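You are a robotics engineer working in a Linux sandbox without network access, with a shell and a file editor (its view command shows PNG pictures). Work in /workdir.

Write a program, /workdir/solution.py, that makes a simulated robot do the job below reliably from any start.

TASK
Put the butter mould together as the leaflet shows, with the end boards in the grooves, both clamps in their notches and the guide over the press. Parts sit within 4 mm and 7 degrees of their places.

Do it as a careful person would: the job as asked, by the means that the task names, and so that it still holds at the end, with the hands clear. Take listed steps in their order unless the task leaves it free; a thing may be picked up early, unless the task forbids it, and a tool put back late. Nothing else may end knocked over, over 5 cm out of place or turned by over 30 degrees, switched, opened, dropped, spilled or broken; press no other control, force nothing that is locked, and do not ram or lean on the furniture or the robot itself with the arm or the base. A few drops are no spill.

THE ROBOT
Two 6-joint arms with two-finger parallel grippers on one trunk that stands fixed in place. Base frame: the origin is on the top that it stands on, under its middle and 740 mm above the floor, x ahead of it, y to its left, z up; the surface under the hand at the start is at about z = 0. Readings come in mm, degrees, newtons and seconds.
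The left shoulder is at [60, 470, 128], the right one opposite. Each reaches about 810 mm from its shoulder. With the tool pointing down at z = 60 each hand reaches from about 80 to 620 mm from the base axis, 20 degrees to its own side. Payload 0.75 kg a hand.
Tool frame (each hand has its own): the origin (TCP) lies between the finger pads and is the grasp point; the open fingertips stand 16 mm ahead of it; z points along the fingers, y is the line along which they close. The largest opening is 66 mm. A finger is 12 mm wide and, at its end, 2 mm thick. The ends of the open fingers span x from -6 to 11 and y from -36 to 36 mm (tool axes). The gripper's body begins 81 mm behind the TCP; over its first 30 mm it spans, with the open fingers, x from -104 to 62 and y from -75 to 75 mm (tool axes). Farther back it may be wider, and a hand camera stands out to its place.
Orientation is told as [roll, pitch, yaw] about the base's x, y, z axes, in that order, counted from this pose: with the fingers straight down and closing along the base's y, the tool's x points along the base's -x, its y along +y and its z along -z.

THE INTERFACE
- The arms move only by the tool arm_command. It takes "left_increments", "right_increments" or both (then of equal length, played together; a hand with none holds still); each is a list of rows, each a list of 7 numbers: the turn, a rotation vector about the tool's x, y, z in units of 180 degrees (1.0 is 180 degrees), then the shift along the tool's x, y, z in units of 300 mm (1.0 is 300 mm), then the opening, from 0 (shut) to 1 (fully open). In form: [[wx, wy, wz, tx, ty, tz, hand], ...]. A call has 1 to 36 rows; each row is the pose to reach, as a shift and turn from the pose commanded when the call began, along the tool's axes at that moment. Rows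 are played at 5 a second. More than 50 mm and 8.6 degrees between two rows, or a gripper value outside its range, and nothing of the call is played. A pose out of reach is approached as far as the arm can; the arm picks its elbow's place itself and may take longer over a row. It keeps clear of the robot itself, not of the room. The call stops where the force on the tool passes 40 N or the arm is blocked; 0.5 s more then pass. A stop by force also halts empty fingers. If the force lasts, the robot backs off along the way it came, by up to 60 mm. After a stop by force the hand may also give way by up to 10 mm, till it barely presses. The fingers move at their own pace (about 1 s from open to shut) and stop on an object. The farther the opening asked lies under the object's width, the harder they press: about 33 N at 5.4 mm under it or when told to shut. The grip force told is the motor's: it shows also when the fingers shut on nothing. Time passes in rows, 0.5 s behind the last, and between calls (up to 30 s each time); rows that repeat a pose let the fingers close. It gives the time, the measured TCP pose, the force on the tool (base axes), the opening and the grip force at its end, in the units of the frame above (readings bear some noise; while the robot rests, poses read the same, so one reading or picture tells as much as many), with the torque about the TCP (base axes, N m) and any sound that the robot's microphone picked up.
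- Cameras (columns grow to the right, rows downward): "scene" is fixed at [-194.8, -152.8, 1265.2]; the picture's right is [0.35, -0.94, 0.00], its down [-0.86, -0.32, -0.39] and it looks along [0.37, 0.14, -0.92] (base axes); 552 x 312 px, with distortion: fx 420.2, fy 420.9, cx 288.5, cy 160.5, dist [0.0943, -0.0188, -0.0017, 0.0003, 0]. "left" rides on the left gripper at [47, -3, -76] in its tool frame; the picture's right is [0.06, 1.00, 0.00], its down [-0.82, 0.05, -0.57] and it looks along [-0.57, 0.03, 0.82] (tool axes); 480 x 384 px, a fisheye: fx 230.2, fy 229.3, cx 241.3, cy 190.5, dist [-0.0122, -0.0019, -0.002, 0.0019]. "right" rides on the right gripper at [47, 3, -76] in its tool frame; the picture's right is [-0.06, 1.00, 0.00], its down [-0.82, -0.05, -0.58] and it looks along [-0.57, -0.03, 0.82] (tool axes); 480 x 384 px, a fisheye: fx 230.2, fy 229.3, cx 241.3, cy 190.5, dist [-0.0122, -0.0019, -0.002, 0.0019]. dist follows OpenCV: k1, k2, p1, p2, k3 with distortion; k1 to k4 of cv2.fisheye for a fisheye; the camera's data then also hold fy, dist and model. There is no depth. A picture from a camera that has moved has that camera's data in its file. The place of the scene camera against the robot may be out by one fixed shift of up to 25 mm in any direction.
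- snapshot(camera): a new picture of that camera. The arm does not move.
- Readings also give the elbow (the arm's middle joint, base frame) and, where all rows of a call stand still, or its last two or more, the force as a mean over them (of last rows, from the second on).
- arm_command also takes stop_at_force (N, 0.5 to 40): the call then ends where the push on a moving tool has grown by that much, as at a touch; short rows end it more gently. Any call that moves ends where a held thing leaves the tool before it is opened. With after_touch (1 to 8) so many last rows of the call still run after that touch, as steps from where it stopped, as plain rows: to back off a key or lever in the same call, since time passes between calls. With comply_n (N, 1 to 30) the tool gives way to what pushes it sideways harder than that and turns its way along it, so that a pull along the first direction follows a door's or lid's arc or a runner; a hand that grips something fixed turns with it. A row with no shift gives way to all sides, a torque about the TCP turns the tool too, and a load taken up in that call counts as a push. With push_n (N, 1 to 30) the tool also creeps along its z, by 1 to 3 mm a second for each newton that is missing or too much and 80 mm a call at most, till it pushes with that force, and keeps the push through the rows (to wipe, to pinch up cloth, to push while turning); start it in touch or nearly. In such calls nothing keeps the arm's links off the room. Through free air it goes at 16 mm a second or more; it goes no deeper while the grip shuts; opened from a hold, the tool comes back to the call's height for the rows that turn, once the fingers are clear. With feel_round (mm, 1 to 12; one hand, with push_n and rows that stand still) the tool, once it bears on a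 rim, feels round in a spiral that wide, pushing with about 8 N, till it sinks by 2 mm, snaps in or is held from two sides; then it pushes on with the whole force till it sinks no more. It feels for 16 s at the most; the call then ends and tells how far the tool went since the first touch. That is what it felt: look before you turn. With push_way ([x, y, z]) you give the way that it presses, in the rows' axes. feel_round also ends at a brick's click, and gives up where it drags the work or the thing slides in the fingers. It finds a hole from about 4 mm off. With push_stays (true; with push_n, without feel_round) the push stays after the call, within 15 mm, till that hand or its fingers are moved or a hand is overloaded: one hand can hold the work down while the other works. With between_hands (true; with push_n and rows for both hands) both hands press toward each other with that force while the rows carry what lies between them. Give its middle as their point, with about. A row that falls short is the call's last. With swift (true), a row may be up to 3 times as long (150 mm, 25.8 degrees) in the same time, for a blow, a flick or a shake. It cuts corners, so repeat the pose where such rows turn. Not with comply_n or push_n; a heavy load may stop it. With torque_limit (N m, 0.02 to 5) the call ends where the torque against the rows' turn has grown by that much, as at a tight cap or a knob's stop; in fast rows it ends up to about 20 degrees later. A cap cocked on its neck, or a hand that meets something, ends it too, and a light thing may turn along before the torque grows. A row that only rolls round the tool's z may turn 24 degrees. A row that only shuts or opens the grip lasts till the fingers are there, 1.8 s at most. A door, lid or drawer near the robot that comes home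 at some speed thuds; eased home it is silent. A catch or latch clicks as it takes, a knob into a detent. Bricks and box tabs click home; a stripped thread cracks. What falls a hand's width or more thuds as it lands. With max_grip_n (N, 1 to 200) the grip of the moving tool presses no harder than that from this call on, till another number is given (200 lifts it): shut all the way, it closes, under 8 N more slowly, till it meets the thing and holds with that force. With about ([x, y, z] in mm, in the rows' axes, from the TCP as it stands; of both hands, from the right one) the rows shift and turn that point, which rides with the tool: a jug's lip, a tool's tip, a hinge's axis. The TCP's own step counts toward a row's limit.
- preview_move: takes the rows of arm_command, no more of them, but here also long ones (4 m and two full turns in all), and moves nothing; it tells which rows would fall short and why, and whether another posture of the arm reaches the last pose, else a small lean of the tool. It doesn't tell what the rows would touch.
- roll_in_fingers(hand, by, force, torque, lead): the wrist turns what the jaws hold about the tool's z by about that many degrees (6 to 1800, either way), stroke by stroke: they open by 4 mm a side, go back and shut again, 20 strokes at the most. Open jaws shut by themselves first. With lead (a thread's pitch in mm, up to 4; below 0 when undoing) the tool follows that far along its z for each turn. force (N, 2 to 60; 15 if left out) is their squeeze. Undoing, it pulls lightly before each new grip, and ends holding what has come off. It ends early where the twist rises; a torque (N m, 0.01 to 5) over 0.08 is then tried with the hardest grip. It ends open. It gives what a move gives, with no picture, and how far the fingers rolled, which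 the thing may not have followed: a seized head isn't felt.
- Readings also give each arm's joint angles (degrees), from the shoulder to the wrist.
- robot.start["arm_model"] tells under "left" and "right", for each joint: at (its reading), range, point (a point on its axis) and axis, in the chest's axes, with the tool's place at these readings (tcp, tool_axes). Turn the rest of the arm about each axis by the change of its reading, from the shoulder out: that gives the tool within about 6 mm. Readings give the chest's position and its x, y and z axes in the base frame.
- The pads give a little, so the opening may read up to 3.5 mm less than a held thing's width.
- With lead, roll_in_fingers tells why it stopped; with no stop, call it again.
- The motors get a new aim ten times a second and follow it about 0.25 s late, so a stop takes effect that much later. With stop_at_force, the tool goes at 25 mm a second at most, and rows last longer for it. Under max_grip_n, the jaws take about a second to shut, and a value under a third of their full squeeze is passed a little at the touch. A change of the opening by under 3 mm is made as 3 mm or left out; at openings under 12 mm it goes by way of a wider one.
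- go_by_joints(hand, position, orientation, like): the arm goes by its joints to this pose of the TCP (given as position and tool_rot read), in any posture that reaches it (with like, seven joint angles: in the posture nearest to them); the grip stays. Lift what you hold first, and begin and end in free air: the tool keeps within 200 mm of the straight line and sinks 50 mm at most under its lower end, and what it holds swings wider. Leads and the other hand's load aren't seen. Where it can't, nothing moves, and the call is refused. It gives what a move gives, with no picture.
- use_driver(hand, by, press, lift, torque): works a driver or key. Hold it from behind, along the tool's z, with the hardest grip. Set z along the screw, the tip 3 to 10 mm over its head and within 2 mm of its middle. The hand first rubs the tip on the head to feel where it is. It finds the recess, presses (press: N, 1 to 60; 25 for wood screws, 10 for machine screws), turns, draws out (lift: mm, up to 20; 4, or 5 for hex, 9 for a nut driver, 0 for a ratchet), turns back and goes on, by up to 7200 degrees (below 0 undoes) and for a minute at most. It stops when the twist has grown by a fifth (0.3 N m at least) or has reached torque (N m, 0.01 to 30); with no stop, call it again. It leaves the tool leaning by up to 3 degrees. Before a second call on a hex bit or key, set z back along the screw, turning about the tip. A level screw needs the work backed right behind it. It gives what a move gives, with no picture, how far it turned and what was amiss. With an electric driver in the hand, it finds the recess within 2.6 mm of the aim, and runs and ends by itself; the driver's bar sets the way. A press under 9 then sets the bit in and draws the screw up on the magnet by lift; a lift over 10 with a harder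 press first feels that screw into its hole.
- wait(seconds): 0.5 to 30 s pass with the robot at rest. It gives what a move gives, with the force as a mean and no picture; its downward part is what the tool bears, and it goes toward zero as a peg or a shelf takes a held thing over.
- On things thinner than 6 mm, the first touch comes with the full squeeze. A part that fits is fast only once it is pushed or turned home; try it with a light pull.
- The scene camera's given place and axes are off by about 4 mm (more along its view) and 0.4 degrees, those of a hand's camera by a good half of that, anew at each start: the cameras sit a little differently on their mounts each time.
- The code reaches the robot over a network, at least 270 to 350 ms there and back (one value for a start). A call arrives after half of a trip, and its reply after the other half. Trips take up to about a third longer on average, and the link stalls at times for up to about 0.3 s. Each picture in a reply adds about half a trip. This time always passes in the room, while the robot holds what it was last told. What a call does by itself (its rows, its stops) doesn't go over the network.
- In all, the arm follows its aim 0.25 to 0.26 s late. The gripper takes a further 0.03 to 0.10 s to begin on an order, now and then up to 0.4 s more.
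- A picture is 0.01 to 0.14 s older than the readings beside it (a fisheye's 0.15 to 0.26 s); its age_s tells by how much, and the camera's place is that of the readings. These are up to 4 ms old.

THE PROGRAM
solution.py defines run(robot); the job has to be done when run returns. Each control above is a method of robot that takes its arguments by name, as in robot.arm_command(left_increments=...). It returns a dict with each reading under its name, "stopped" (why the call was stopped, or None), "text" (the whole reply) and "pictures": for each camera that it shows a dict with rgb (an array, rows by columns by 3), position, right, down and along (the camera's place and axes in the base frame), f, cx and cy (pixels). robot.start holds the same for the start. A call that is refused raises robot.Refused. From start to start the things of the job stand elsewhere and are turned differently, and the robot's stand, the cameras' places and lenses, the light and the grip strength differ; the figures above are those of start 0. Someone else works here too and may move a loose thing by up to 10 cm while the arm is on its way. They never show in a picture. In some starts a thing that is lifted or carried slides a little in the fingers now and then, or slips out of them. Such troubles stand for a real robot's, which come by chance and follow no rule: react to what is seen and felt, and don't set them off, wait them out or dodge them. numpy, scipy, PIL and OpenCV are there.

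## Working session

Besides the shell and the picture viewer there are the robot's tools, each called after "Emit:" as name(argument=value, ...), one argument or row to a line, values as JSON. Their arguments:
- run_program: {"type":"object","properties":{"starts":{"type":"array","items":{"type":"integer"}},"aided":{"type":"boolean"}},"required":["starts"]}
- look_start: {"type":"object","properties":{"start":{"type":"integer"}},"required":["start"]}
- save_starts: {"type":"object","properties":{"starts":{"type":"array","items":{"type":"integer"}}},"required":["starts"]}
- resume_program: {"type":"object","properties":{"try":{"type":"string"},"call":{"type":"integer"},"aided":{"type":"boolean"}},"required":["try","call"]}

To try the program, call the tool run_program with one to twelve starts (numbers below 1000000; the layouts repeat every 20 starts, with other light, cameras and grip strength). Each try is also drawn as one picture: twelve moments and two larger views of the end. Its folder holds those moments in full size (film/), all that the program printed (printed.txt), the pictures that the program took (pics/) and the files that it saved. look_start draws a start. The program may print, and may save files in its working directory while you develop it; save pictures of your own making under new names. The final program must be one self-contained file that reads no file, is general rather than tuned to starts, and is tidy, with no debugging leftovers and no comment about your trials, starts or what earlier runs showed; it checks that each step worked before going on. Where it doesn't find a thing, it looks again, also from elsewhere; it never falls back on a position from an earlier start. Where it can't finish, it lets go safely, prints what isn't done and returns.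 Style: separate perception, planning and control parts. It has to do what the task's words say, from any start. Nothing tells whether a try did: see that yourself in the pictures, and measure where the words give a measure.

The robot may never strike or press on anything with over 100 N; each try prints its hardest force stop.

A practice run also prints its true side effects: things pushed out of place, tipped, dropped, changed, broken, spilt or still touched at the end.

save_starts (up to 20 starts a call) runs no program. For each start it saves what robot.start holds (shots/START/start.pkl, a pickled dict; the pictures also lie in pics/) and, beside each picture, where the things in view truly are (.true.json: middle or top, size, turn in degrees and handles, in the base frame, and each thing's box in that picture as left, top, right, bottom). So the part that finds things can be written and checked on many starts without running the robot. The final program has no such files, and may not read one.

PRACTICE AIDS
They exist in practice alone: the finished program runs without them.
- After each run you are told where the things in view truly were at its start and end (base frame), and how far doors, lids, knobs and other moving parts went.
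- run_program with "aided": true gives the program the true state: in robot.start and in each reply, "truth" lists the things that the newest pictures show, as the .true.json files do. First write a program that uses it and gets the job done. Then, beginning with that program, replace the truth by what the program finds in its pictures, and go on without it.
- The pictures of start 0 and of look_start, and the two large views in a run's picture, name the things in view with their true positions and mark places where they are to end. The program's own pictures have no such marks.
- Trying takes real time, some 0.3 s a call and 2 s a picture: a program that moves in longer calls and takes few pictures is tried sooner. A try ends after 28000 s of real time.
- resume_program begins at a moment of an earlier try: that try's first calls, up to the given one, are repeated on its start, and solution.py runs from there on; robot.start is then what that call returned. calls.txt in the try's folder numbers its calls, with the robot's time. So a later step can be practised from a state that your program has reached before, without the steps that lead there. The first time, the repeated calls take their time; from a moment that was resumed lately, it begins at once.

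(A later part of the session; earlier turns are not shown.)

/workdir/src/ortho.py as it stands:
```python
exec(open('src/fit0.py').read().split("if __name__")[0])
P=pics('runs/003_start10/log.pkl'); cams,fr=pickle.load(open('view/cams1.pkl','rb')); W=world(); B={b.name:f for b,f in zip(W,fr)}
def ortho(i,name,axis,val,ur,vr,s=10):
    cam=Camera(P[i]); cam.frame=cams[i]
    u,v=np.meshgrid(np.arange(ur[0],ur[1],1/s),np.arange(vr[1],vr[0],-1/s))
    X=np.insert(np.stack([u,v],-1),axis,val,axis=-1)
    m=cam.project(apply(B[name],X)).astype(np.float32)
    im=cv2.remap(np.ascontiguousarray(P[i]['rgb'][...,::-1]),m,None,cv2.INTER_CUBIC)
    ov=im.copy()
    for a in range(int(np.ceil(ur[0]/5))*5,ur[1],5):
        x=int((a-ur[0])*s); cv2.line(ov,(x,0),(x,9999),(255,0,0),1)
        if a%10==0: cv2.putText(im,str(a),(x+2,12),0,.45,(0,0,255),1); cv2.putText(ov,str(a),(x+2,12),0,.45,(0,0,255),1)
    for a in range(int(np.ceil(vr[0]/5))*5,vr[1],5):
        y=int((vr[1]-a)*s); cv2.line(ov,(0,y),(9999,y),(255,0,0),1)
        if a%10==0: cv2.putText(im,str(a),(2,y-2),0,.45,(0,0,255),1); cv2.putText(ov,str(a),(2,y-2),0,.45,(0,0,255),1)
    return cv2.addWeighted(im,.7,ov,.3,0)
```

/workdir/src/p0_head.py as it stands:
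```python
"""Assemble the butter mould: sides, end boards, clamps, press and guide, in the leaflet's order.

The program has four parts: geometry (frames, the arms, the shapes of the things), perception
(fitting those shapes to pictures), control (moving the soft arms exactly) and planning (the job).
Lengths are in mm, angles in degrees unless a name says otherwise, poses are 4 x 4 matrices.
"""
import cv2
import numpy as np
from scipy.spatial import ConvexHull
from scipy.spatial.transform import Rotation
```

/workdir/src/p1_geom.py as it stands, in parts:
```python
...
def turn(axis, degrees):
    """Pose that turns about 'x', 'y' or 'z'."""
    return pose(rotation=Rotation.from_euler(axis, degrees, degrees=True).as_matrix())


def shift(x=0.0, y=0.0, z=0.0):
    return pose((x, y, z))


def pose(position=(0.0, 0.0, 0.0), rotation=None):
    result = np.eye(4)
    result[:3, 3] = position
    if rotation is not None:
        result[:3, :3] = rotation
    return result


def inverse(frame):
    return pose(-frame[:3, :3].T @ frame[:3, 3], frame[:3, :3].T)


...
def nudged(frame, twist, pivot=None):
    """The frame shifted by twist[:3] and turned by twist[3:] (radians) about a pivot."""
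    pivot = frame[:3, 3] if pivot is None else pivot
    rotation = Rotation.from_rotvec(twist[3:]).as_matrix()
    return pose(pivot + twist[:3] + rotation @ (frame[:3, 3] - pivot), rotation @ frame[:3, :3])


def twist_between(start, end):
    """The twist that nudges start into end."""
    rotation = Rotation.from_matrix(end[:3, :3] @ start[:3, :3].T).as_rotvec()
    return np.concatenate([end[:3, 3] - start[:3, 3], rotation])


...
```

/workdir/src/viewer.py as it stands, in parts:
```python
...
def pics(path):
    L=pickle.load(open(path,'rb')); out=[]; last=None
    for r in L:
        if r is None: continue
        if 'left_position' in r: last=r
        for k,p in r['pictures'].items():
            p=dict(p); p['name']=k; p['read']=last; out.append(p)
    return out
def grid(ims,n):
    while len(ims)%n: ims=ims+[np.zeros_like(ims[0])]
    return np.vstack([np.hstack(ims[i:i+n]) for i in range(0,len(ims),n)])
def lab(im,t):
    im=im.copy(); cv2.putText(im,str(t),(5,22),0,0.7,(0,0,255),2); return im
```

```bash
cd /workdir; cat > /tmp/v.py <<'E'
import sys; sys.path.insert(0,'src')
from viewer import *
P=pics('runs/003_start10/log.pkl')
print(len(P))
ims=[lab(P[i]['rgb'][...,::-1].copy(),i) for i in (4,8,12,16,20,26,30,34,38)]
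cv2.imwrite('view/a.png',grid([cv2.resize(i,(480,384)) for i in ims],3))
for i,p in enumerate(P): print(i,p['name'],np.round(p['position']),np.round(p['along'],2))
E
python3 /tmp/v.py; cat runs/003_start10/printed.txt | head -30
```

```text
40
0 left [519. 236. 283.] [ 0.88 -0.12 -0.47]
1 left [481. 233. 192.] [ 0.81 -0.11 -0.58]
2 left [469. 157. 181.] [ 0.82 -0.27 -0.51]
3 left [404. 166. 235.] [ 0.56  0.04 -0.83]
4 left [345. 277. 185.] [ 0.63 -0.59 -0.51]
5 left [452. 332. 172.] [ 0.02 -0.91 -0.42]
6 left [326.  94. 151.] [ 0.82 -0.27 -0.51]
7 left [458. 175. 147.] [-0.13 -0.85 -0.51]
8 left [409.  87. 190.] [ 0.42 -0.38 -0.83]
9 left [250. 191. 278.] [ 0.57  0.04 -0.82]
10 left [313. 190. 229.] [ 0.56  0.04 -0.82]
11 left [196. 189. 233.] [ 0.57  0.03 -0.82]
12 left [288. 376. 179.] [ 0.02 -0.87 -0.5 ]
13 left [357. 360. 159.] [ 0.02 -0.91 -0.42]
14 left [220. 363. 155.] [ 0.03 -0.91 -0.42]
15 left [285. 204. 236.] [ 0.02 -0.57 -0.82]
16 left [ 56. 193. 162.] [ 0.94  0.02 -0.34]
17 left [253.  51. 212.] [ 0.21  0.68 -0.71]
18 left [332.  79. 201.] [ 0.19  0.62 -0.76]
19 left [199.  62. 240.] [ 0.29 -0.64 -0.71]
20 left [206.  42. 190.] [ 0.29 -0.64 -0.71]
21 left [198. -30. 252.] [ 0.52  0.25 -0.82]
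22 left [110. -39. 179.] [ 0.58  0.27 -0.76]
23 left [263.  37. 186.] [ 0.52  0.24 -0.82]
24 left [250. 140. 154.] [ 0.33 -0.75 -0.58]
25 right [ 286. -331.  191.] [ 0.57 -0.03 -0.82]
26 right [ 289. -341.  160.] [ 0.43  0.38 -0.82]
27 right [ 300. -329.  164.] [ 0.28 -0.32 -0.91]
28 right [ 327. -376.  148.] [ 0.72  0.48 -0.5 ]
29 right [ 406. -268.  194.] [ 0.31 -0.48 -0.82]
30 right [ 195. -206.  238.] [ 0.57 -0.04 -0.82]
31 right [ 217. -385.  148.] [ 0.07  0.9  -0.42]
32 right [  80. -207.  152.] [ 0.91 -0.03 -0.42]
33 right [ 145. -292.  188.] [ 0.61  0.55 -0.57]
34 right [257. -85. 223.] [-0.23  0.66 -0.71]
35 right [198. -27. 232.] [ 0.54  0.17 -0.82]
36 right [ 323. -142.  146.] [-0.3   0.81 -0.5 ]
37 right [ 502. -140.  275.] [ 0.86  0.27 -0.44]
38 right [ 462. -123.  176.] [ 0.82  0.26 -0.51]
39 scene [  80. -282. 1003.] [ 0.22  0.31 -0.92]
(670, 215, 170) -10 -28 [597. 228. 239.] [-2.6 -2.6 -1.4]
skip (670, 115, 170) -20 -28
(600, 215, 70) -10 -20 [551. 224. 135.] [-1.3 -1.   2.4]
(595, 115, 70) -20 -25 [543. 134. 130.] [-4.2 -0.9  2. ]
(455, 168, 50) 0 0 [453. 168. 158.] [-2.8  0.7  2. ]
(455, 168, 50) -45 -25 [399. 224. 130.] [-0.6  1.8  6.5]
(455, 168, 50) -90 -30 [455. 253. 122.] [-1.1 -0.4  7.5]
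(441, 56, 25) -20 -25 [398.  72.  96.] [-2.6 -1.   6.2]
(441, 56, 25) -100 -25 [449. 101.  96.] [-2.3 -0.2  2.8]
SKIP [np.float64(433.12185939409045), np.float64(53.87814060590955), 165] [  0.   0. -45.]
(441, 56, 25) -45 0 [443.  54. 113.] [-0.4  1.6  0.4]
SKIP [np.float64(433.12185939409045), np.float64(53.87814060590955), 165] [  0.   0. -45.]
(290, 192, 50) 0 0 [297. 192. 201.] [-1.6  1.6  1.6]
(350, 192, 60) 0 0 [362. 192. 150.] [-2.8  0.5  2.6]
(230, 192, 60) 0 0 [242. 192. 150.] [ 0.1 -1.2  7.7]
(290, 229, 50) -90 -25 [290. 300. 123.] [-0.4  1.   7.5]
(360, 229, 60) -90 -30 [360. 281. 109.] [-1.5 -0.2  7.9]
(220, 229, 60) -90 -30 [220. 281. 109.] [1.2 2.  3.4]
(290, 154, 50) -90 0 [290. 156. 158.] [-4.5  1.3  3.2]
(220, 192, 60) 0 -35 [138. 192. 120.] [-0.   2.4  8. ]
(290, 154, 50) 70 -10 [273. 107. 139.] [-2.5 -0.7  6.8]
(360, 154, 60) 70 -5 [351. 129. 127.] [-4.2  0.9  3.6]
(233, -15, 35) -68 -10 [224.   6. 172.] [-1.5  3.1  1.1]
(233, -15, 35) -68 -10 [233. -15. 117.] [-2.2  1.9  7.5]
(233, -15, 35) 22 0 [241. -12. 176.] [-1.5  1.8  0.9]
(160, -20, 35) 22 -5 [162. -19. 104.] [-4.3  2.4  4.4]
(290, 50, 35) 22 0 [305.  56. 106.] [0.6 1.2 5.4]
(290, 50, 35) -68 -20 [280.  74.  95.] [-3.3  1.6  4.7]
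(304, -335, 7) 0 0 [ 335. -335.  110.] [-1.4  1.4  5.3]
(304, -335, 7) 45 0 [ 328. -311.   80.] [-2.7  1.8  4.1]
```

View /workdir/view/a.png

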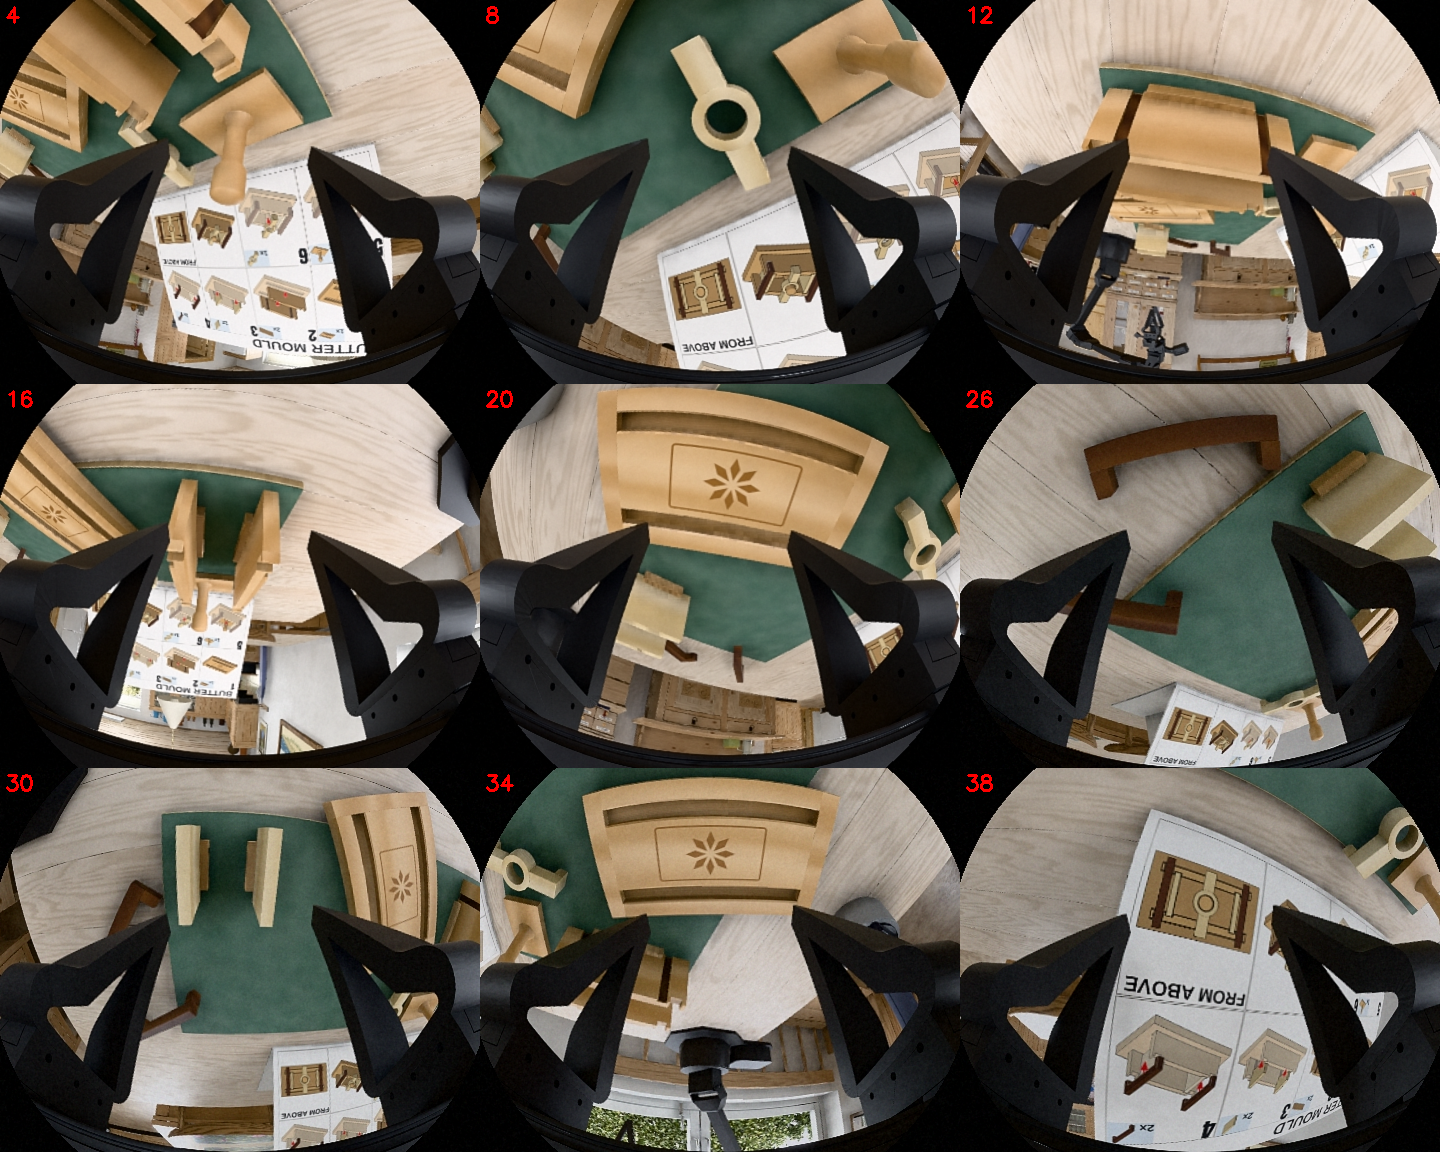

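```bash
cd /workdir; python3 - <<'E'
import pickle,numpy as np
for n in range(20):
    s=pickle.load(open(f'shots/{n}/start.pkl','rb'))
    if n==0: print(s.keys()); print(s['arm_model']['left'] if 'arm_model' in s else None)
    print(n,s.get('chest position'),s['left_position'],s['left_tool_rot'],s['right_position'],s['left_joint angles'])
E
cat > src/p1b_arm.py <<'E'
E
rm src/p1b_arm.py
cat > /tmp/t.py <<'E'
import pickle
SIGN={'left':-1,'right':1}
R0=np.diag([-1.,1.,-1.])
def fk(side,q):
    s=SIGN[side]
    return shift(60,-s*470,128)@turn('z',s*q[0])@turn('y',q[1])@shift(59.5,0,300)@turn('y',q[2])@shift(0,0,300)@turn('z',s*q[3])@turn('y',q[4])@turn('z',s*q[5])@shift(0,0,199.8)
def ik(side,T):
    s=SIGN[side]; R=T[:3,:3]
    W=T[:3,3]-199.8*R[:,2]-np.array([60,-s*470,128])
    th=np.degrees(np.arctan2(W[1],W[0])); r=np.hypot(W[0],W[1]); d=np.hypot(r,W[2])
    L1,L2,a0=np.hypot(59.5,300),300.,np.degrees(np.arctan2(59.5,300))
    g=np.arccos((d*d-L1*L1-L2*L2)/(2*L1*L2))
    q2=np.degrees(np.arctan2(r,W[2])-np.arctan2(L2*np.sin(g),L1+L2*np.cos(g)))-a0
    q4=np.degrees(g)+a0
    M=(turn('z',th)@turn('y',q2+q4))[:3,:3].T@R
    return np.array([s*th,q2,q4,s*np.degrees(np.arctan2(M[1,2],M[0,2])),np.degrees(np.arccos(M[2,2])),s*np.degrees(np.arctan2(M[2,1],-M[2,0]))])
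def read(r,side): return pose(r[side+'_position'],Rotation.from_euler('xyz',r[side+'_tool_rot'],degrees=True).as_matrix()@R0)
class A:
    def __init__(s,robot,side): s.robot=robot; s.side=side; s.T=read(robot.start,side); s.g=1.
    def play(s,Ts,**kw):
        rows=[]
        for T in Ts:
            D=inverse(s.T)@T; rows.append([float(v) for v in np.r_[Rotation.from_matrix(D[:3,:3]).as_rotvec()/np.pi,D[:3,3]/300,s.g]])
        r=s.robot.arm_command(**{s.side+'_increments':rows},**kw); s.T=Ts[-1]; s.r=r
        if r['stopped']: print('STOP',r['stopped'])
        s.q=ik(s.side,read(r,s.side)); return r
    def go(s,T):
        t=twist_between(s.T,T); n=int(max(np.linalg.norm(t[:3])/40,np.degrees(np.linalg.norm(t[3:]))/7))+1
        return s.play([nudged(s.T,t*k/n) for k in range(1,n+1)]+[T])
def run(robot):
    np.set_printoptions(precision=2,suppress=True,linewidth=200)
    rng=np.random.default_rng(0); log=[]
    a=A(robot,'left'); b=A(robot,'right'); b.go(pose((250,-380,240),R0))
    P=pose((270,0,130),R0); a.go(P); q0=ik('left',P)
    band=np.array([.25,1.0,.7,.35,.35,.3])
    def dith(seq,rep): return lambda q:[q+band*k for k in seq for _ in range(rep)]+[q]
    up=np.array([1,-1,-1,1,1,1.])
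    def reap(k,n): return lambda q:[q+band*up*k]*3+[q+band*up*k*(1-j/n) for j in range(1,n+1)]+[q]
    M={'d2':dith([2,-1.7,1.45,-1.2,1.0,-.8,.6,-.3],2),'d1':dith([3,-2.7,2.4,-2.1,1.8,-1.6,1.4,-1.2,1,-.8,.6,-.3],1),
       'd3':dith([1.8,-1.5,1.25,-1.05,.85,-.6],3),'r1':reap(3,1),'r3':reap(3,3),'r8':reap(3,8)}
    for name,m in M.items():
        E=[]
        for k in range(9):
            q=q0+rng.normal(size=6)*.3
            r=a.play([fk('left',x) for x in m(q)]); E.append(a.q-q); log.append((name,q,a.q,r['time']))
            if k==0:
                r=robot.wait(seconds=2); print('  drift',ik('left',read(r,'left'))-a.q)
        E=np.array(E); print(name,'mean',E.mean(0),'sd',E.std(0),r['time'])
    r=robot.go_by_joints(hand='left',position=[280,20,150],orientation=[0,0,0]); print(r['text'])
    a.T=pose((280,20,150),R0); q=ik('left',a.T)
    for k in range(3):
        a.play([fk('left',x) for x in M['d2'](q)]); print('after joints',a.q-q)
    pickle.dump(log,open('log.pkl','wb'))
E
cat src/p0_head.py src/p1_geom.py /tmp/t.py > solution.py; cp /tmp/t.py src/explore2.py
```

```text
dict_keys(['stopped', 'text', 'time', 'left_position', 'left_tool_rot', 'left_wrist_force', 'left_moment', 'left_grip_width', 'left_gripper_force', 'left_joint angles', 'left_elbow', 'right_position', 'right_tool_rot', 'right_wrist_force', 'right_moment', 'right_grip_width', 'right_gripper_force', 'right_joint angles', 'right_elbow', 'chest position', 'chest axes', 'pictures', 'arm_model'])
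{'at': [53.63, 27.92, 0.0, 43.83, 0.02, 109.21, 53.25], 'range': [[-175.0, 175.0], [-104.0, 70.0], [0.0, 0.0], [2.0, 178.0], [-175.0, 175.0], [-105.0, 126.0], [-175.0, 175.0]], 'point': [[60.0, 470.0, -48.0], [60.0, 470.0, 0.0], [60.0, 470.0, 0.0], [174.5, 314.5, 237.2], [287.1, 161.6, 299.9], [343.5, 85.1, 331.2], [342.4, 86.5, 226.5]], 'axis': [[0.0, 0.0, -1.0], [0.8052, 0.593, 0.0], [0.0, 0.0, 0.0], [0.8052, 0.593, 0.0], [-0.5632, 0.7647, -0.3132], [0.8052, 0.5929, -0.0003], [0.0101, -0.0133, 0.9999]], 'slides': [False, False, False, False, False, False, False], 'tcp': [341.5, 87.8, 131.5], 'tool_axes': [[-0.9999, 0.0059, 0.0094], [0.006, 0.9999, 0.0132], [-0.0094, 0.0133, -0.9999]]}
0 [-0.2, 0.1, 128.0] [341.4, 87.7, 259.7] [0.8, 0.5, -0.3] [298.4, -188.0, 258.9] [53.6, 27.9, 0.0, 43.8, 0.0, 109.2, 53.2]
1 [0.2, 0.1, 128.1] [337.6, 101.1, 227.7] [0.8, 0.6, -0.3] [348.7, -229.3, 229.5] [53.0, 22.2, 0.0, 59.4, 0.0, 99.5, 52.7]
2 [0.0, -0.1, 128.1] [284.5, 45.8, 276.1] [0.8, 0.5, -0.4] [286.4, -207.2, 279.7] [62.1, 32.4, 0.0, 32.7, 0.1, 115.8, 61.7]
3 [-0.0, -0.0, 128.1] [335.9, 107.2, 228.8] [0.8, 0.5, -0.3] [348.7, -229.1, 229.9] [52.8, 20.7, 0.0, 61.5, 0.0, 98.8, 52.4]
4 [-0.1, 0.0, 128.1] [326.2, 133.0, 229.2] [0.6, 0.6, -0.3] [316.5, -157.1, 253.2] [51.6, 14.7, 0.0, 70.4, 0.1, 95.8, 51.3]
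5 [0.2, 0.1, 127.9] [339.3, 93.7, 228.4] [0.7, 0.5, -0.3] [289.5, -202.8, 307.4] [53.4, 23.9, 0.0, 56.4, 0.0, 100.6, 53.1]
6 [0.1, 0.1, 128.1] [344.0, 78.3, 228.3] [0.8, 0.5, -0.2] [288.5, -203.8, 289.1] [54.1, 28.0, 0.0, 49.8, 0.0, 103.1, 53.8]
7 [0.2, -0.0, 128.0] [331.8, 119.0, 229.4] [0.7, 0.5, -0.3] [318.0, -153.0, 229.7] [52.3, 17.9, 0.0, 65.7, 0.0, 97.3, 51.9]
8 [0.1, 0.0, 128.1] [339.6, 92.9, 228.9] [0.7, 0.5, -0.3] [361.0, -208.6, 230.0] [53.4, 24.1, 0.0, 56.1, 0.0, 100.7, 53.1]
9 [-0.1, -0.1, 127.9] [338.2, 100.1, 255.7] [0.8, 0.6, -0.3] [360.7, -209.1, 230.0] [53.1, 24.0, 0.0, 51.0, 0.0, 106.0, 52.8]
10 [-0.1, 0.1, 127.9] [282.3, 56.3, 266.3] [0.8, 0.5, -0.4] [304.4, -179.6, 278.9] [61.7, 27.0, 0.0, 44.0, 0.1, 110.0, 61.3]
11 [-0.1, -0.1, 127.9] [283.7, 52.1, 271.3] [0.9, 0.4, -0.3] [315.7, -156.8, 229.3] [61.8, 29.2, 0.0, 39.2, 0.0, 112.5, 61.5]
12 [-0.2, 0.1, 128.0] [288.0, 16.3, 227.8] [0.9, 0.4, -0.3] [442.3, -375.8, 229.5] [63.3, 36.6, 0.0, 35.1, 0.0, 109.3, 63.0]
13 [-0.1, -0.0, 128.0] [320.7, 145.4, 228.0] [0.7, 0.6, -0.3] [330.2, -123.7, 227.7] [51.2, 11.9, 0.0, 74.5, 0.0, 94.5, 50.8]
14 [0.0, 0.1, 128.2] [332.6, 116.8, 270.0] [0.8, 0.6, -0.3] [297.1, -191.0, 271.3] [52.3, 20.5, 0.0, 53.6, 0.0, 106.8, 52.0]
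15 [0.0, 0.1, 128.1] [342.9, 80.1, 228.3] [0.8, 0.5, -0.4] [315.7, -158.1, 229.8] [54.1, 27.5, 0.0, 50.7, 0.0, 102.7, 53.6]
16 [-0.1, 0.2, 128.0] [357.7, 214.5, 229.3] [0.6, 0.6, -0.2] [321.8, -144.8, 273.4] [40.6, 7.0, 0.0, 81.1, 0.0, 92.9, 40.4]
17 [0.2, -0.0, 128.1] [341.3, 87.9, 227.4] [0.8, 0.5, -0.3] [427.7, -332.8, 228.7] [53.6, 25.5, 0.0, 54.2, 0.0, 101.3, 53.3]
18 [0.2, 0.1, 127.9] [277.7, 220.0, 327.0] [0.7, 0.5, -0.1] [287.6, -26.9, 227.9] [49.0, -1.7, 0.0, 72.9, 0.0, 109.7, 48.8]
19 [0.1, 0.0, 128.0] [339.3, 94.7, 228.2] [0.8, 0.5, -0.3] [300.8, -184.3, 258.5] [53.3, 23.7, 0.0, 56.9, 0.0, 100.4, 53.0]
```

Emit:
run_program(
  starts=[10],
  aided=true,
)

```text
start 10: the program crashed; ended at 5 s after 3 calls; force stops 0; side effects: none; picture: runs/005_start10/film.png
truly, at the start (base frame, mm): butter mould base middle [233.0, -15.0, 22.0], turned 22.0 degrees; long mould side middle [289.0, 154.0, 48.0], turned 178.0 degrees; mould end board middle [231.0, -179.0, 44.0], turned -92.0 degrees; mould clamp middle [304.0, -335.0, 7.0], turned -135.0 degrees; long mould side middle [292.0, 229.0, 48.0], turned -2.0 degrees; mould end board middle [229.0, -244.0, 44.0], turned -92.0 degrees; mould clamp middle [431.0, -304.0, 25.0], turned -144.0 degrees; butter press middle [455.0, 168.0, 61.0], turned -88.0 degrees; press guide middle [441.0, 56.0, 25.0], turned 78.0 degrees; butter mould board middle [338.0, -13.0, 12.0], turned -92.0 degrees; butter mould leaflet middle [650.0, 66.0, 133.0], turned -95.0 degrees
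truly, at the end (base frame, mm): butter mould base middle [233.0, -15.0, 22.0], turned 22.0 degrees; long mould side middle [289.0, 154.0, 48.0], turned 178.0 degrees; mould end board middle [231.0, -179.0, 44.0], turned -92.0 degrees; mould clamp middle [304.0, -335.0, 7.0], turned -135.0 degrees; long mould side middle [292.0, 229.0, 48.0], turned -2.0 degrees; mould end board middle [229.0, -244.0, 44.0], turned -92.0 degrees; mould clamp middle [431.0, -304.0, 25.0], turned -144.0 degrees; butter press middle [455.0, 168.0, 61.0], turned -88.0 degrees; press guide middle [441.0, 56.0, 25.0], turned 78.0 degrees; butter mould board middle [338.0, -13.0, 12.0], turned -92.0 degrees; butter mould leaflet middle [650.0, 66.0, 133.0], turned -95.0 degrees
Traceback (most recent call last):
  File "solution.py", line 237, in run
    r=a.play([fk('left',x) for x in m(q)]); E.append(a.q-q); log.append((name,q,a.q,r['time']))
  File "solution.py", line 216, in play
    r=s.robot.arm_command(**{s.side+'_increments':rows},**kw); s.T=Ts[-1]; s.r=r
Refused: row 3 steps farther than a row can; nothing moved
```

```bash
cd /workdir; sed -i "s/band=np.array(\[.25,1.0,.7,.35,.35,.3\])/band=np.array([.25,1.0,-.7,.35,.35,.3])/; s/up=np.array(\[1,-1,-1,1,1,1.\])/up=np.array([1,-1,1,1,1,1.])/; s/r=a.play(\[fk('left',x) for x in m(q)\])/r=a.play([fk('left',x) for x in m(q)],swift=True)/" src/explore2.py; cat src/p0_head.py src/p1_geom.py src/explore2.py > solution.py
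```

```text
(no output)
```

Emit:
run_program(
  starts=[10],
  aided=true,
)

```text
start 10: the program ran to its end; ended at 215 s after 66 calls; force stops 0; side effects: none; picture: runs/006_start10/film.png
truly, at the start (base frame, mm): butter mould base middle [233.0, -15.0, 22.0], turned 22.0 degrees; long mould side middle [289.0, 154.0, 48.0], turned 178.0 degrees; mould end board middle [231.0, -179.0, 44.0], turned -92.0 degrees; mould clamp middle [304.0, -335.0, 7.0], turned -135.0 degrees; long mould side middle [292.0, 229.0, 48.0], turned -2.0 degrees; mould end board middle [229.0, -244.0, 44.0], turned -92.0 degrees; mould clamp middle [431.0, -304.0, 25.0], turned -144.0 degrees; butter press middle [455.0, 168.0, 61.0], turned -88.0 degrees; press guide middle [441.0, 56.0, 25.0], turned 78.0 degrees; butter mould board middle [338.0, -13.0, 12.0], turned -92.0 degrees; butter mould leaflet middle [650.0, 66.0, 133.0], turned -95.0 degrees
truly, at the end (base frame, mm): butter mould base middle [233.0, -15.0, 22.0], turned 22.0 degrees; long mould side middle [289.0, 154.0, 48.0], turned 178.0 degrees; mould end board middle [231.0, -179.0, 44.0], turned -92.0 degrees; mould clamp middle [304.0, -335.0, 7.0], turned -135.0 degrees; long mould side middle [292.0, 229.0, 48.0], turned -2.0 degrees; mould end board middle [229.0, -244.0, 44.0], turned -92.0 degrees; mould clamp middle [431.0, -304.0, 25.0], turned -144.0 degrees; butter press middle [455.0, 168.0, 61.0], turned -88.0 degrees; press guide middle [441.0, 56.0, 25.0], turned 78.0 degrees; butter mould board middle [338.0, -13.0, 12.0], turned -92.0 degrees; butter mould leaflet middle [650.0, 66.0, 133.0], turned -95.0 degrees
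  drift [-0.01  0.06 -0.15  0.    0.08  0.09]
d2 mean [-0.01  0.23  0.23 -0.05 -0.04 -0.02] sd [0.09 0.27 0.28 0.1  0.24 0.15] 45.4
  drift [ 0.   -0.   -0.15  0.04  0.06  0.  ]
d1 mean [ 0.03  0.22  0.08 -0.1   0.1   0.  ] sd [0.07 0.25 0.38 0.08 0.24 0.12] 79.8
  drift [-0.03 -0.02 -0.04  0.04 -0.03 -0.03]
d3 mean [-0.    0.44 -0.08 -0.18  0.06 -0.09] sd [0.12 0.17 0.27 0.15 0.14 0.18] 124.8
  drift [ 0.01  0.07  0.04 -0.04 -0.01  0.01]
r1 mean [ 0.21 -0.07 -0.9  -0.03  0.27  0.35] sd [0.15 0.5  0.96 0.07 0.52 0.21] 144.5
  drift [-0.05  0.04  0.07  0.05  0.03 -0.05]
r3 mean [ 0.18 -0.42 -0.33 -0.01  0.09  0.19] sd [0.1  0.22 0.37 0.08 0.35 0.17] 168.0
  drift [-0.01  0.13  0.09  0.01 -0.   -0.  ]
r8 mean [ 0.21 -0.55 -0.19 -0.04  0.01  0.23] sd [0.05 0.18 0.35 0.04 0.2  0.18] 200.4
time: 201.6
left_position: [280.7, 19.4, 132.4]
left_tool_rot: [1.8, 0.6, 0.0]
left_wrist_force: [6.2, -13.5, -0.3]
left_moment: [-0.15, -0.15, -0.01]
left_grip_width: 66.1
left_gripper_force: 0.1
left_joint angles: [64.0, 31.9, 0.0, 61.8, -0.2, 88.2, 63.9]
left_elbow: [152.2, 282.0, 350.8]
right_position: [252.4, -377.3, 239.5]
right_tool_rot: [0.5, 0.1, 0.2]
right_wrist_force: [0.6, -1.5, -0.2]
right_moment: [0.0, -0.01, 0.0]
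right_grip_width: 66.1
right_gripper_force: 0.1
right_joint angles: [25.2, -27.6, 0.0, 114.2, 0.6, 93.3, 25.1]
right_elbow: [-18.0, -506.9, 421.0]
chest position: [-0.1, 0.1, 127.9]
chest axes: [[1.0, 0.0, 0.0], [0.0, 1.0, 0.0], [0.0, 0.0, 1.0]]
after joints [-0.06  1.48  0.96 -0.08 -0.47 -0.17]
after joints [ 0.14  1.25  0.08 -0.12  0.28 -0.07]
after joints [ 0.06  1.12  0.16 -0.03  0.37  0.06]
```

```bash
cd /workdir; python3 - <<'E'
import pickle,numpy as np
np.set_printoptions(precision=2,suppress=True,linewidth=200)
L=pickle.load(open('runs/006_start10/log.pkl','rb'))
q0=np.mean([l[1] for l in L],0)
for n,q,r,t in L:
    if n in('r8','r3','d3'): print(n,q-q0,r-q0,r-q)
E
cat src/an4.py; cat runs/006_start10/calls.txt | tail -5 | cut -c1-300
```

```text
d3 [-0.68  0.03 -0.13  0.11  0.07  0.02] [-0.52  0.28 -0.12 -0.09  0.26  0.15] [ 0.16  0.24  0.02 -0.19  0.19  0.14]
d3 [ 0.2  -0.31  0.47  0.29  0.35  0.31] [ 0.03  0.24  0.35  0.3   0.44 -0.02] [-0.17  0.55 -0.12  0.    0.09 -0.33]
d3 [ 0.23  0.17  0.06 -0.35  0.05 -0.27] [ 0.37  0.69  0.03 -0.73  0.39 -0.22] [ 0.14  0.52 -0.03 -0.38  0.33  0.05]
d3 [-0.43 -0.01 -0.13 -0.23 -0.22  0.04] [-0.38  0.08  0.07 -0.47 -0.34  0.11] [ 0.05  0.08  0.2  -0.24 -0.12  0.08]
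d3 [0.1  0.31 0.04 0.39 0.52 0.3 ] [ 0.18  0.9  -0.34  0.04  0.57  0.34] [ 0.08  0.58 -0.38 -0.35  0.06  0.04]
d3 [-0.72  0.28  0.14  0.2   0.21  0.07] [-0.84  0.83 -0.15 -0.11  0.28 -0.16] [-0.12  0.54 -0.29 -0.31  0.07 -0.24]
d3 [ 0.09 -0.19 -0.53  0.04 -0.15  0.28] [ 0.14  0.28 -0.5   0.05 -0.17  0.2 ] [ 0.05  0.47  0.03  0.01 -0.02 -0.08]
d3 [-0.09 -0.06 -0.21 -0.08  0.09 -0.49] [-0.27  0.55 -0.76 -0.24  0.23 -0.89] [-0.18  0.6  -0.54 -0.16  0.14 -0.4 ]
d3 [ 0.08 -0.12 -0.32 -0.64  0.25 -0.13] [ 0.07  0.24  0.07 -0.63  0.09 -0.23] [-0.02  0.35  0.38  0.02 -0.16 -0.1 ]
r3 [-0.01 -0.25 -0.22  1.    0.07 -0.65] [ 0.3  -0.87 -0.56  0.93  0.55 -0.27] [ 0.3  -0.61 -0.34 -0.06  0.48  0.38]
r3 [-0.2   0.12 -0.11  0.48  0.4  -0.09] [-0.07 -0.12 -0.67  0.42  0.57 -0.12] [ 0.14 -0.24 -0.56 -0.06  0.17 -0.03]
r3 [-0.15 -0.39 -0.17 -0.37  0.46  0.43] [ 0.11 -1.06 -0.08 -0.51  0.28  0.69] [ 0.26 -0.67  0.09 -0.15 -0.17  0.26]
r3 [-0.38 -0.44 -0.49 -0.21 -0.84 -0.39] [-0.22 -0.55 -1.21 -0.06 -0.56 -0.27] [ 0.16 -0.11 -0.71  0.15  0.28  0.11]
r3 [ 0.38 -0.19  0.3  -0.07  0.62  0.02] [ 0.62 -0.5  -0.51 -0.1   1.2   0.38] [ 0.23 -0.31 -0.8  -0.03  0.58  0.37]
r3 [-0.12  0.68 -0.06 -0.29  0.16 -0.06] [ 0.04  0.52 -0.41 -0.2  -0.18  0.32] [ 0.16 -0.16 -0.35  0.09 -0.34  0.37]
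r3 [ 0.31 -0.36  0.28  0.33 -0.11  0.01] [ 0.52 -1.12  0.54  0.38 -0.55  0.17] [ 0.21 -0.76  0.26  0.05 -0.44  0.16]
r3 [-0.26  0.62 -0.17 -0.06 -0.22 -0.15] [-0.04  0.12 -0.07 -0.08 -0.39  0.03] [ 0.22 -0.5   0.1  -0.02 -0.16  0.18]
r3 [-0.01  0.15 -0.14  0.02 -0.33 -0.29] [-0.06 -0.27 -0.78 -0.01  0.08 -0.4 ] [-0.06 -0.42 -0.64 -0.03  0.41 -0.11]
r8 [ 0.82  0.23 -0.19 -0.33 -0.2  -0.05] [ 0.99 -0.18 -0.78 -0.37  0.05  0.17] [ 0.17 -0.41 -0.58 -0.05  0.25  0.22]
r8 [ 0.   -0.31 -0.35  0.5   0.23 -0.16] [ 0.17 -1.21 -0.01  0.47 -0.09 -0.19] [ 0.16 -0.91  0.34 -0.03 -0.32 -0.03]
r8 [-0.07 -0.24 -0.84  0.11 -0.23 -0.34] [ 0.13 -0.67 -1.13  0.13 -0.21 -0.33] [ 0.2  -0.42 -0.29  0.02  0.02  0.02]
r8 [-0.2   0.14 -0.31 -0.35  0.29  0.18] [ 0.01 -0.24 -0.82 -0.41  0.46  0.59] [ 0.21 -0.37 -0.51 -0.05  0.18  0.4 ]
r8 [-0.29  0.08 -0.05  0.17 -0.28  0.21] [-0.01 -0.22 -0.69  0.16  0.02  0.54] [ 0.28 -0.31 -0.64 -0.01  0.3   0.34]
r8 [ 0.35  0.11  0.21 -1.06  0.17 -0.05] [ 0.58 -0.42 -0.11 -1.1   0.27  0.3 ] [ 0.23 -0.52 -0.31 -0.05  0.1   0.35]
r8 [-0.05 -0.27  0.06  0.2   0.02 -0.18] [ 0.13 -0.91 -0.06  0.12 -0.06 -0.12] [ 0.18 -0.63 -0.11 -0.08 -0.08  0.07]
r8 [ 0.36 -0.42  0.35  0.13 -0.15 -0.13] [ 0.65 -1.11  0.48  0.11 -0.4   0.41] [ 0.29 -0.69  0.13 -0.02 -0.25  0.54]
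r8 [-0.28  0.12  0.14 -0.09 -0.24  0.05] [-0.12 -0.6   0.4  -0.22 -0.31  0.26] [ 0.16 -0.72  0.25 -0.13 -0.07  0.21]
exec(open('src/ortho.py').read())
from explore_lib import ik, rpy2R
np.set_printoptions(linewidth=200,suppress=True,precision=2)
P4=pics('runs/004_start10/log.pkl')
Mm=pose([47,-3,-75.5],Rotation.from_matrix([[0.06,-0.817,-0.5735],[0.9982,0.0494,0.0343],[0,-0.5745,0.8185]]).as_matrix())
corr=None; rec=[]
for k,p in enumerate(P4[:-4]):
    cam=Camera(p); fingermask(cam); W=world()
    for b,f in zip(W,fr): b.frame=f.copy(); b.doubt=spread(.05,.02)
    r=p['read']
    if corr is not None: cam.frame=cam.told@corr
    fit=Fit(cam,spread(6,3) if corr is None else spread(2,1),W,W,pivot=np.array(r['left_position'])).run((30,14,6,3,3) if corr is None else (6,3,3))
    corr=inverse(cam.told)@cam.frame
    T=cam.told@inverse(Mm); Tt=cam.frame@inverse(Mm); _,pc,Rc=r['cmd']
    if k==0: T0=Tt@inverse(T)
    d=twist_between(T0@T,Tt)
    q=ik('left',T[:3,3],T[:3,:3]); qc=ik('left',pc,Rc)
    if k==0: q0=q
    print(pc-[270,30,110],'read',np.array(r['left_position'])-[270,30,110],'pic',T[:3,3]-[270,30,110],'true-d',d[:3].round(1),np.degrees(d[3:]).round(1),'q-qc',np.delete(q-qc,2),'F',r['left_wrist_force'])
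cv2.imwrite('view/a.png',grid([cv2.resize(np.ascontiguousarray(((p['rgb'][...,::-1]/255.)**.6*255).astype(np.uint8)),None,fx=1.5,fy=1.5) for p in P4[-4:]],2))
62 200.4 s arm_command
63 201.6 s go_by_joints
64 205.8 s arm_command
65 210.1 s arm_command
66 214.4 s arm_command
```

```bash
cd /workdir; python3 - <<'E'
exec(open('runs/006_start10/solution.py').read())
np.set_printoptions(precision=2,suppress=True,linewidth=200)
L=pickle.load(open('runs/006_start10/log.pkl','rb'))
Rr=turn('z',-65.9)[:3,:3]
for m in ('d2','d1','d3','r1','r3','r8'):
    E=[]
    for n,q,r,t in L:
        if n==m:
            t=twist_between(fk('left',q),fk('left',r)); E.append(np.r_[t[:3]@Rr,np.degrees(t[3:]@Rr)])
    E=np.array(E); print(m,E.mean(0),E.std(0))
    if m in('r8','d3'): print(E)
E
```

```text
d2 [-0.74  0.23 -3.31  0.05  0.42 -0.02] [0.58 0.72 1.58 0.1  0.22 0.14]
d1 [-0.65  0.11 -2.41  0.1   0.4  -0.03] [0.76 0.69 2.63 0.08 0.25 0.09]
d3 [ 0.08  0.63 -3.52  0.18  0.42 -0.1 ] [0.88 1.02 1.08 0.15 0.2  0.07]
[[-0.7  -0.81 -2.27  0.19  0.45 -0.04]
 [ 0.13  1.49 -4.32 -0.01  0.52 -0.16]
 [-1.07  0.1  -4.51  0.39  0.82 -0.1 ]
 [-0.33  0.37 -1.8   0.24  0.16  0.01]
 [ 1.21  0.52 -3.28  0.35  0.26 -0.06]
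 [ 0.81  2.18 -3.36  0.31  0.33 -0.13]
 [ 0.   -0.46 -4.38 -0.01  0.47 -0.13]
 [ 1.57  2.15 -2.61  0.16  0.2  -0.23]
 [-0.87  0.09 -5.16 -0.02  0.58 -0.08]]
r1 [ 2.36 -1.8   5.35  0.02 -0.7   0.14] [1.89 1.44 1.45 0.07 0.16 0.11]
r3 [ 0.87 -1.6   5.53  0.   -0.66  0.01] [0.86 0.86 1.32 0.08 0.15 0.11]
r8 [ 0.61 -1.72  6.01  0.04 -0.74  0.03] [0.68 0.5  0.5  0.04 0.1  0.15]
[[ 1.27 -1.37  6.78  0.03 -0.75  0.05]
 [-0.29 -1.35  6.36  0.03 -0.89 -0.2 ]
 [ 0.92 -1.86  5.41 -0.02 -0.7  -0.18]
 [ 1.25 -1.67  6.03  0.05 -0.71  0.2 ]
 [ 1.32 -2.51  6.16  0.   -0.65  0.06]
 [ 0.8  -1.87  6.35  0.04 -0.74  0.12]
 [ 0.61 -1.32  6.29  0.08 -0.82 -0.11]
 [ 0.29 -2.5   5.54  0.   -0.81  0.25]
 [-0.71 -1.    5.17  0.13 -0.54  0.04]]
```

```bash
cd /workdir; ls -l --time-style=full-iso runs/006_start10 | head; python3 - <<'E'
src=open('src/explore2.py').read().split('def run(robot)')[0]
open('src/explore3.py','w').write(src+'''
def run(robot):
    log=[]; P=[]
    a=A(robot,'left'); b=A(robot,'right'); b.go(pose((250,-380,240),R0))
    T=pose((270,0,130),R0); a.go(T); q=ik('left',T)
    step=np.array([.05,.14,.12,.07,.07,.07])
    for sg,n in ((1,20),(-1,30),(1,24)):
        for k in range(n):
            q=q+sg*step; r=a.play([fk('left',q)]); log.append((q.copy(),a.q.copy(),r))
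    a.go(pose((300,80,200),R0))
    for yaw,p in ((90,(300,-60,215)),):
        b.go(pose((300,-250,240),R0@turn('z',-90)[:3,:3])); b.go(pose((300,-90,200),R0@turn('z',-90)[:3,:3]@turn('y',-35)[:3,:3]))
        P.append((b.r,robot.snapshot(camera='right')))
        a.go(pose((300,80,200),R0@turn('z',90)[:3,:3])); P.append((a.r,robot.snapshot(camera='right')))
        a.g=0.2; a.play([a.T]*5); P.append((a.r,robot.snapshot(camera='right')))
        a.go(pose((300,80,200),R0)); P.append((a.r,robot.snapshot(camera='right')))
    pickle.dump((log,P),open('log.pkl','wb'))
''')
E
cat src/p0_head.py src/p1_geom.py src/explore3.py > solution.py
```

```text
total 1708
-rw-r--r-- 1 agent agent    1439 1970-01-01 00:00:00.000000000 +0000 calls.txt
drwxr-xr-x 2 agent agent    4096 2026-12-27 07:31:19.685964400 +0000 film
-rw-r--r-- 1 agent agent 1706903 1970-01-01 00:00:00.000000000 +0000 film.png
-rw-r--r-- 1 agent agent    9392 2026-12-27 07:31:02.658626263 +0000 log.pkl
drwxr-xr-x 2 agent agent    4096 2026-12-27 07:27:40.066811346 +0000 pics
-rw-r--r-- 1 agent agent    1627 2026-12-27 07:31:02.653965165 +0000 printed.txt
-rw-r--r-- 1 agent agent   11378 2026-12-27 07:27:39.333213005 +0000 solution.py
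```

Emit:
run_program(
  starts=[10],
  aided=true,
)

```text
start 10: the program ran to its end; ended at 104 s after 86 calls; force stops 0; side effects: none; picture: runs/007_start10/film.png
truly, at the start (base frame, mm): butter mould base middle [233.0, -15.0, 22.0], turned 22.0 degrees; long mould side middle [289.0, 154.0, 48.0], turned 178.0 degrees; mould end board middle [231.0, -179.0, 44.0], turned -92.0 degrees; mould clamp middle [304.0, -335.0, 7.0], turned -135.0 degrees; long mould side middle [292.0, 229.0, 48.0], turned -2.0 degrees; mould end board middle [229.0, -244.0, 44.0], turned -92.0 degrees; mould clamp middle [431.0, -304.0, 25.0], turned -144.0 degrees; butter press middle [455.0, 168.0, 61.0], turned -88.0 degrees; press guide middle [441.0, 56.0, 25.0], turned 78.0 degrees; butter mould board middle [338.0, -13.0, 12.0], turned -92.0 degrees; butter mould leaflet middle [650.0, 66.0, 133.0], turned -95.0 degrees
truly, at the end (base frame, mm): butter mould base middle [233.0, -15.0, 22.0], turned 22.0 degrees; long mould side middle [289.0, 154.0, 48.0], turned 178.0 degrees; mould end board middle [231.0, -179.0, 44.0], turned -92.0 degrees; mould clamp middle [304.0, -335.0, 7.0], turned -135.0 degrees; long mould side middle [292.0, 229.0, 48.0], turned -2.0 degrees; mould end board middle [229.0, -244.0, 44.0], turned -92.0 degrees; mould clamp middle [431.0, -304.0, 25.0], turned -144.0 degrees; butter press middle [455.0, 168.0, 61.0], turned -88.0 degrees; press guide middle [441.0, 56.0, 25.0], turned 78.0 degrees; butter mould board middle [338.0, -13.0, 12.0], turned -92.0 degrees; butter mould leaflet middle [650.0, 66.0, 133.0], turned -95.0 degrees
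```

```bash
cd /workdir; cat src/plot.py; python3 - <<'E'
exec(open('runs/007_start10/solution.py').read())
np.set_printoptions(precision=2,suppress=True,linewidth=250)
L,P=pickle.load(open('runs/007_start10/log.pkl','rb'))
C=np.array([l[0] for l in L]); Q=np.array([l[1] for l in L])
im=np.full((900,1200,3),255,np.uint8)
for j in range(6):
    ox,oy=(j%2)*600,(j//2)*300
    c=C[:,j]-C[:,j].mean(); q=Q[:,j]-C[:,j].mean(); s=130/np.abs(np.r_[c,q]).max()
    for v,col in((c,(200,0,0)),(q,(0,0,200))):
        pts=np.c_[ox+10+np.arange(len(v))*7.8,oy+150-v*s].astype(np.int32); cv2.polylines(im,[pts],False,col,1)
        for p in pts: cv2.circle(im,tuple(int(x) for x in p),2,col,-1)
    cv2.putText(im,'q%d range %.2f'%(j,130/s),(ox+300,oy+20),0,.6,(0,0,0),1)
cv2.imwrite('view/a.png',im)
cv2.imwrite('view/b.png',np.vstack([np.hstack([cv2.resize(((P[k][1]['pictures']['right']['rgb'][::-1,::-1,::-1]/255.)**.6*255).astype(np.uint8)[60:,60:420],None,fx=2,fy=2) for k in ks]) for ks in((0,1),(3,2))]))
E
```

```text
import cv2, numpy as np
def plot(series,W=480,H=360,title='',equal=False):
    im=np.full((H,W,3),255,np.uint8)
    X=np.concatenate([s[0] for s in series]); Y=np.concatenate([s[1] for s in series])
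    x0,x1,y0,y1=X.min(),X.max()+1e-9,Y.min(),Y.max()+1e-9
    f=lambda x,y:(int(45+(x-x0)/(x1-x0)*(W-60)),int(H-25-(y-y0)/(y1-y0)*(H-50)))
    for v in np.linspace(y0,y1,5): cv2.line(im,f(x0,v),f(x1,v),(225,225,225)); cv2.putText(im,'%.2f'%v,(0,f(x0,v)[1]),0,.4,(0,0,0))
    for v in np.linspace(x0,x1,5): cv2.line(im,f(v,y0),f(v,y1),(225,225,225)); cv2.putText(im,'%.2f'%v,(f(v,y0)[0]-20,H-8),0,.4,(0,0,0))
    for s,c in zip(series,[(200,0,0),(0,0,220),(0,150,0),(0,140,220),(150,0,150),(0,0,0)]*4):
        pts=[f(x,y) for x,y in zip(s[0],s[1])]
        if len(s)<3:
            for a,b in zip(pts,pts[1:]): cv2.line(im,a,b,c,1,cv2.LINE_AA)
        for a in pts: cv2.circle(im,a,2,c,-1)
    cv2.putText(im,title,(50,15),0,.5,(0,0,0)); return im
```

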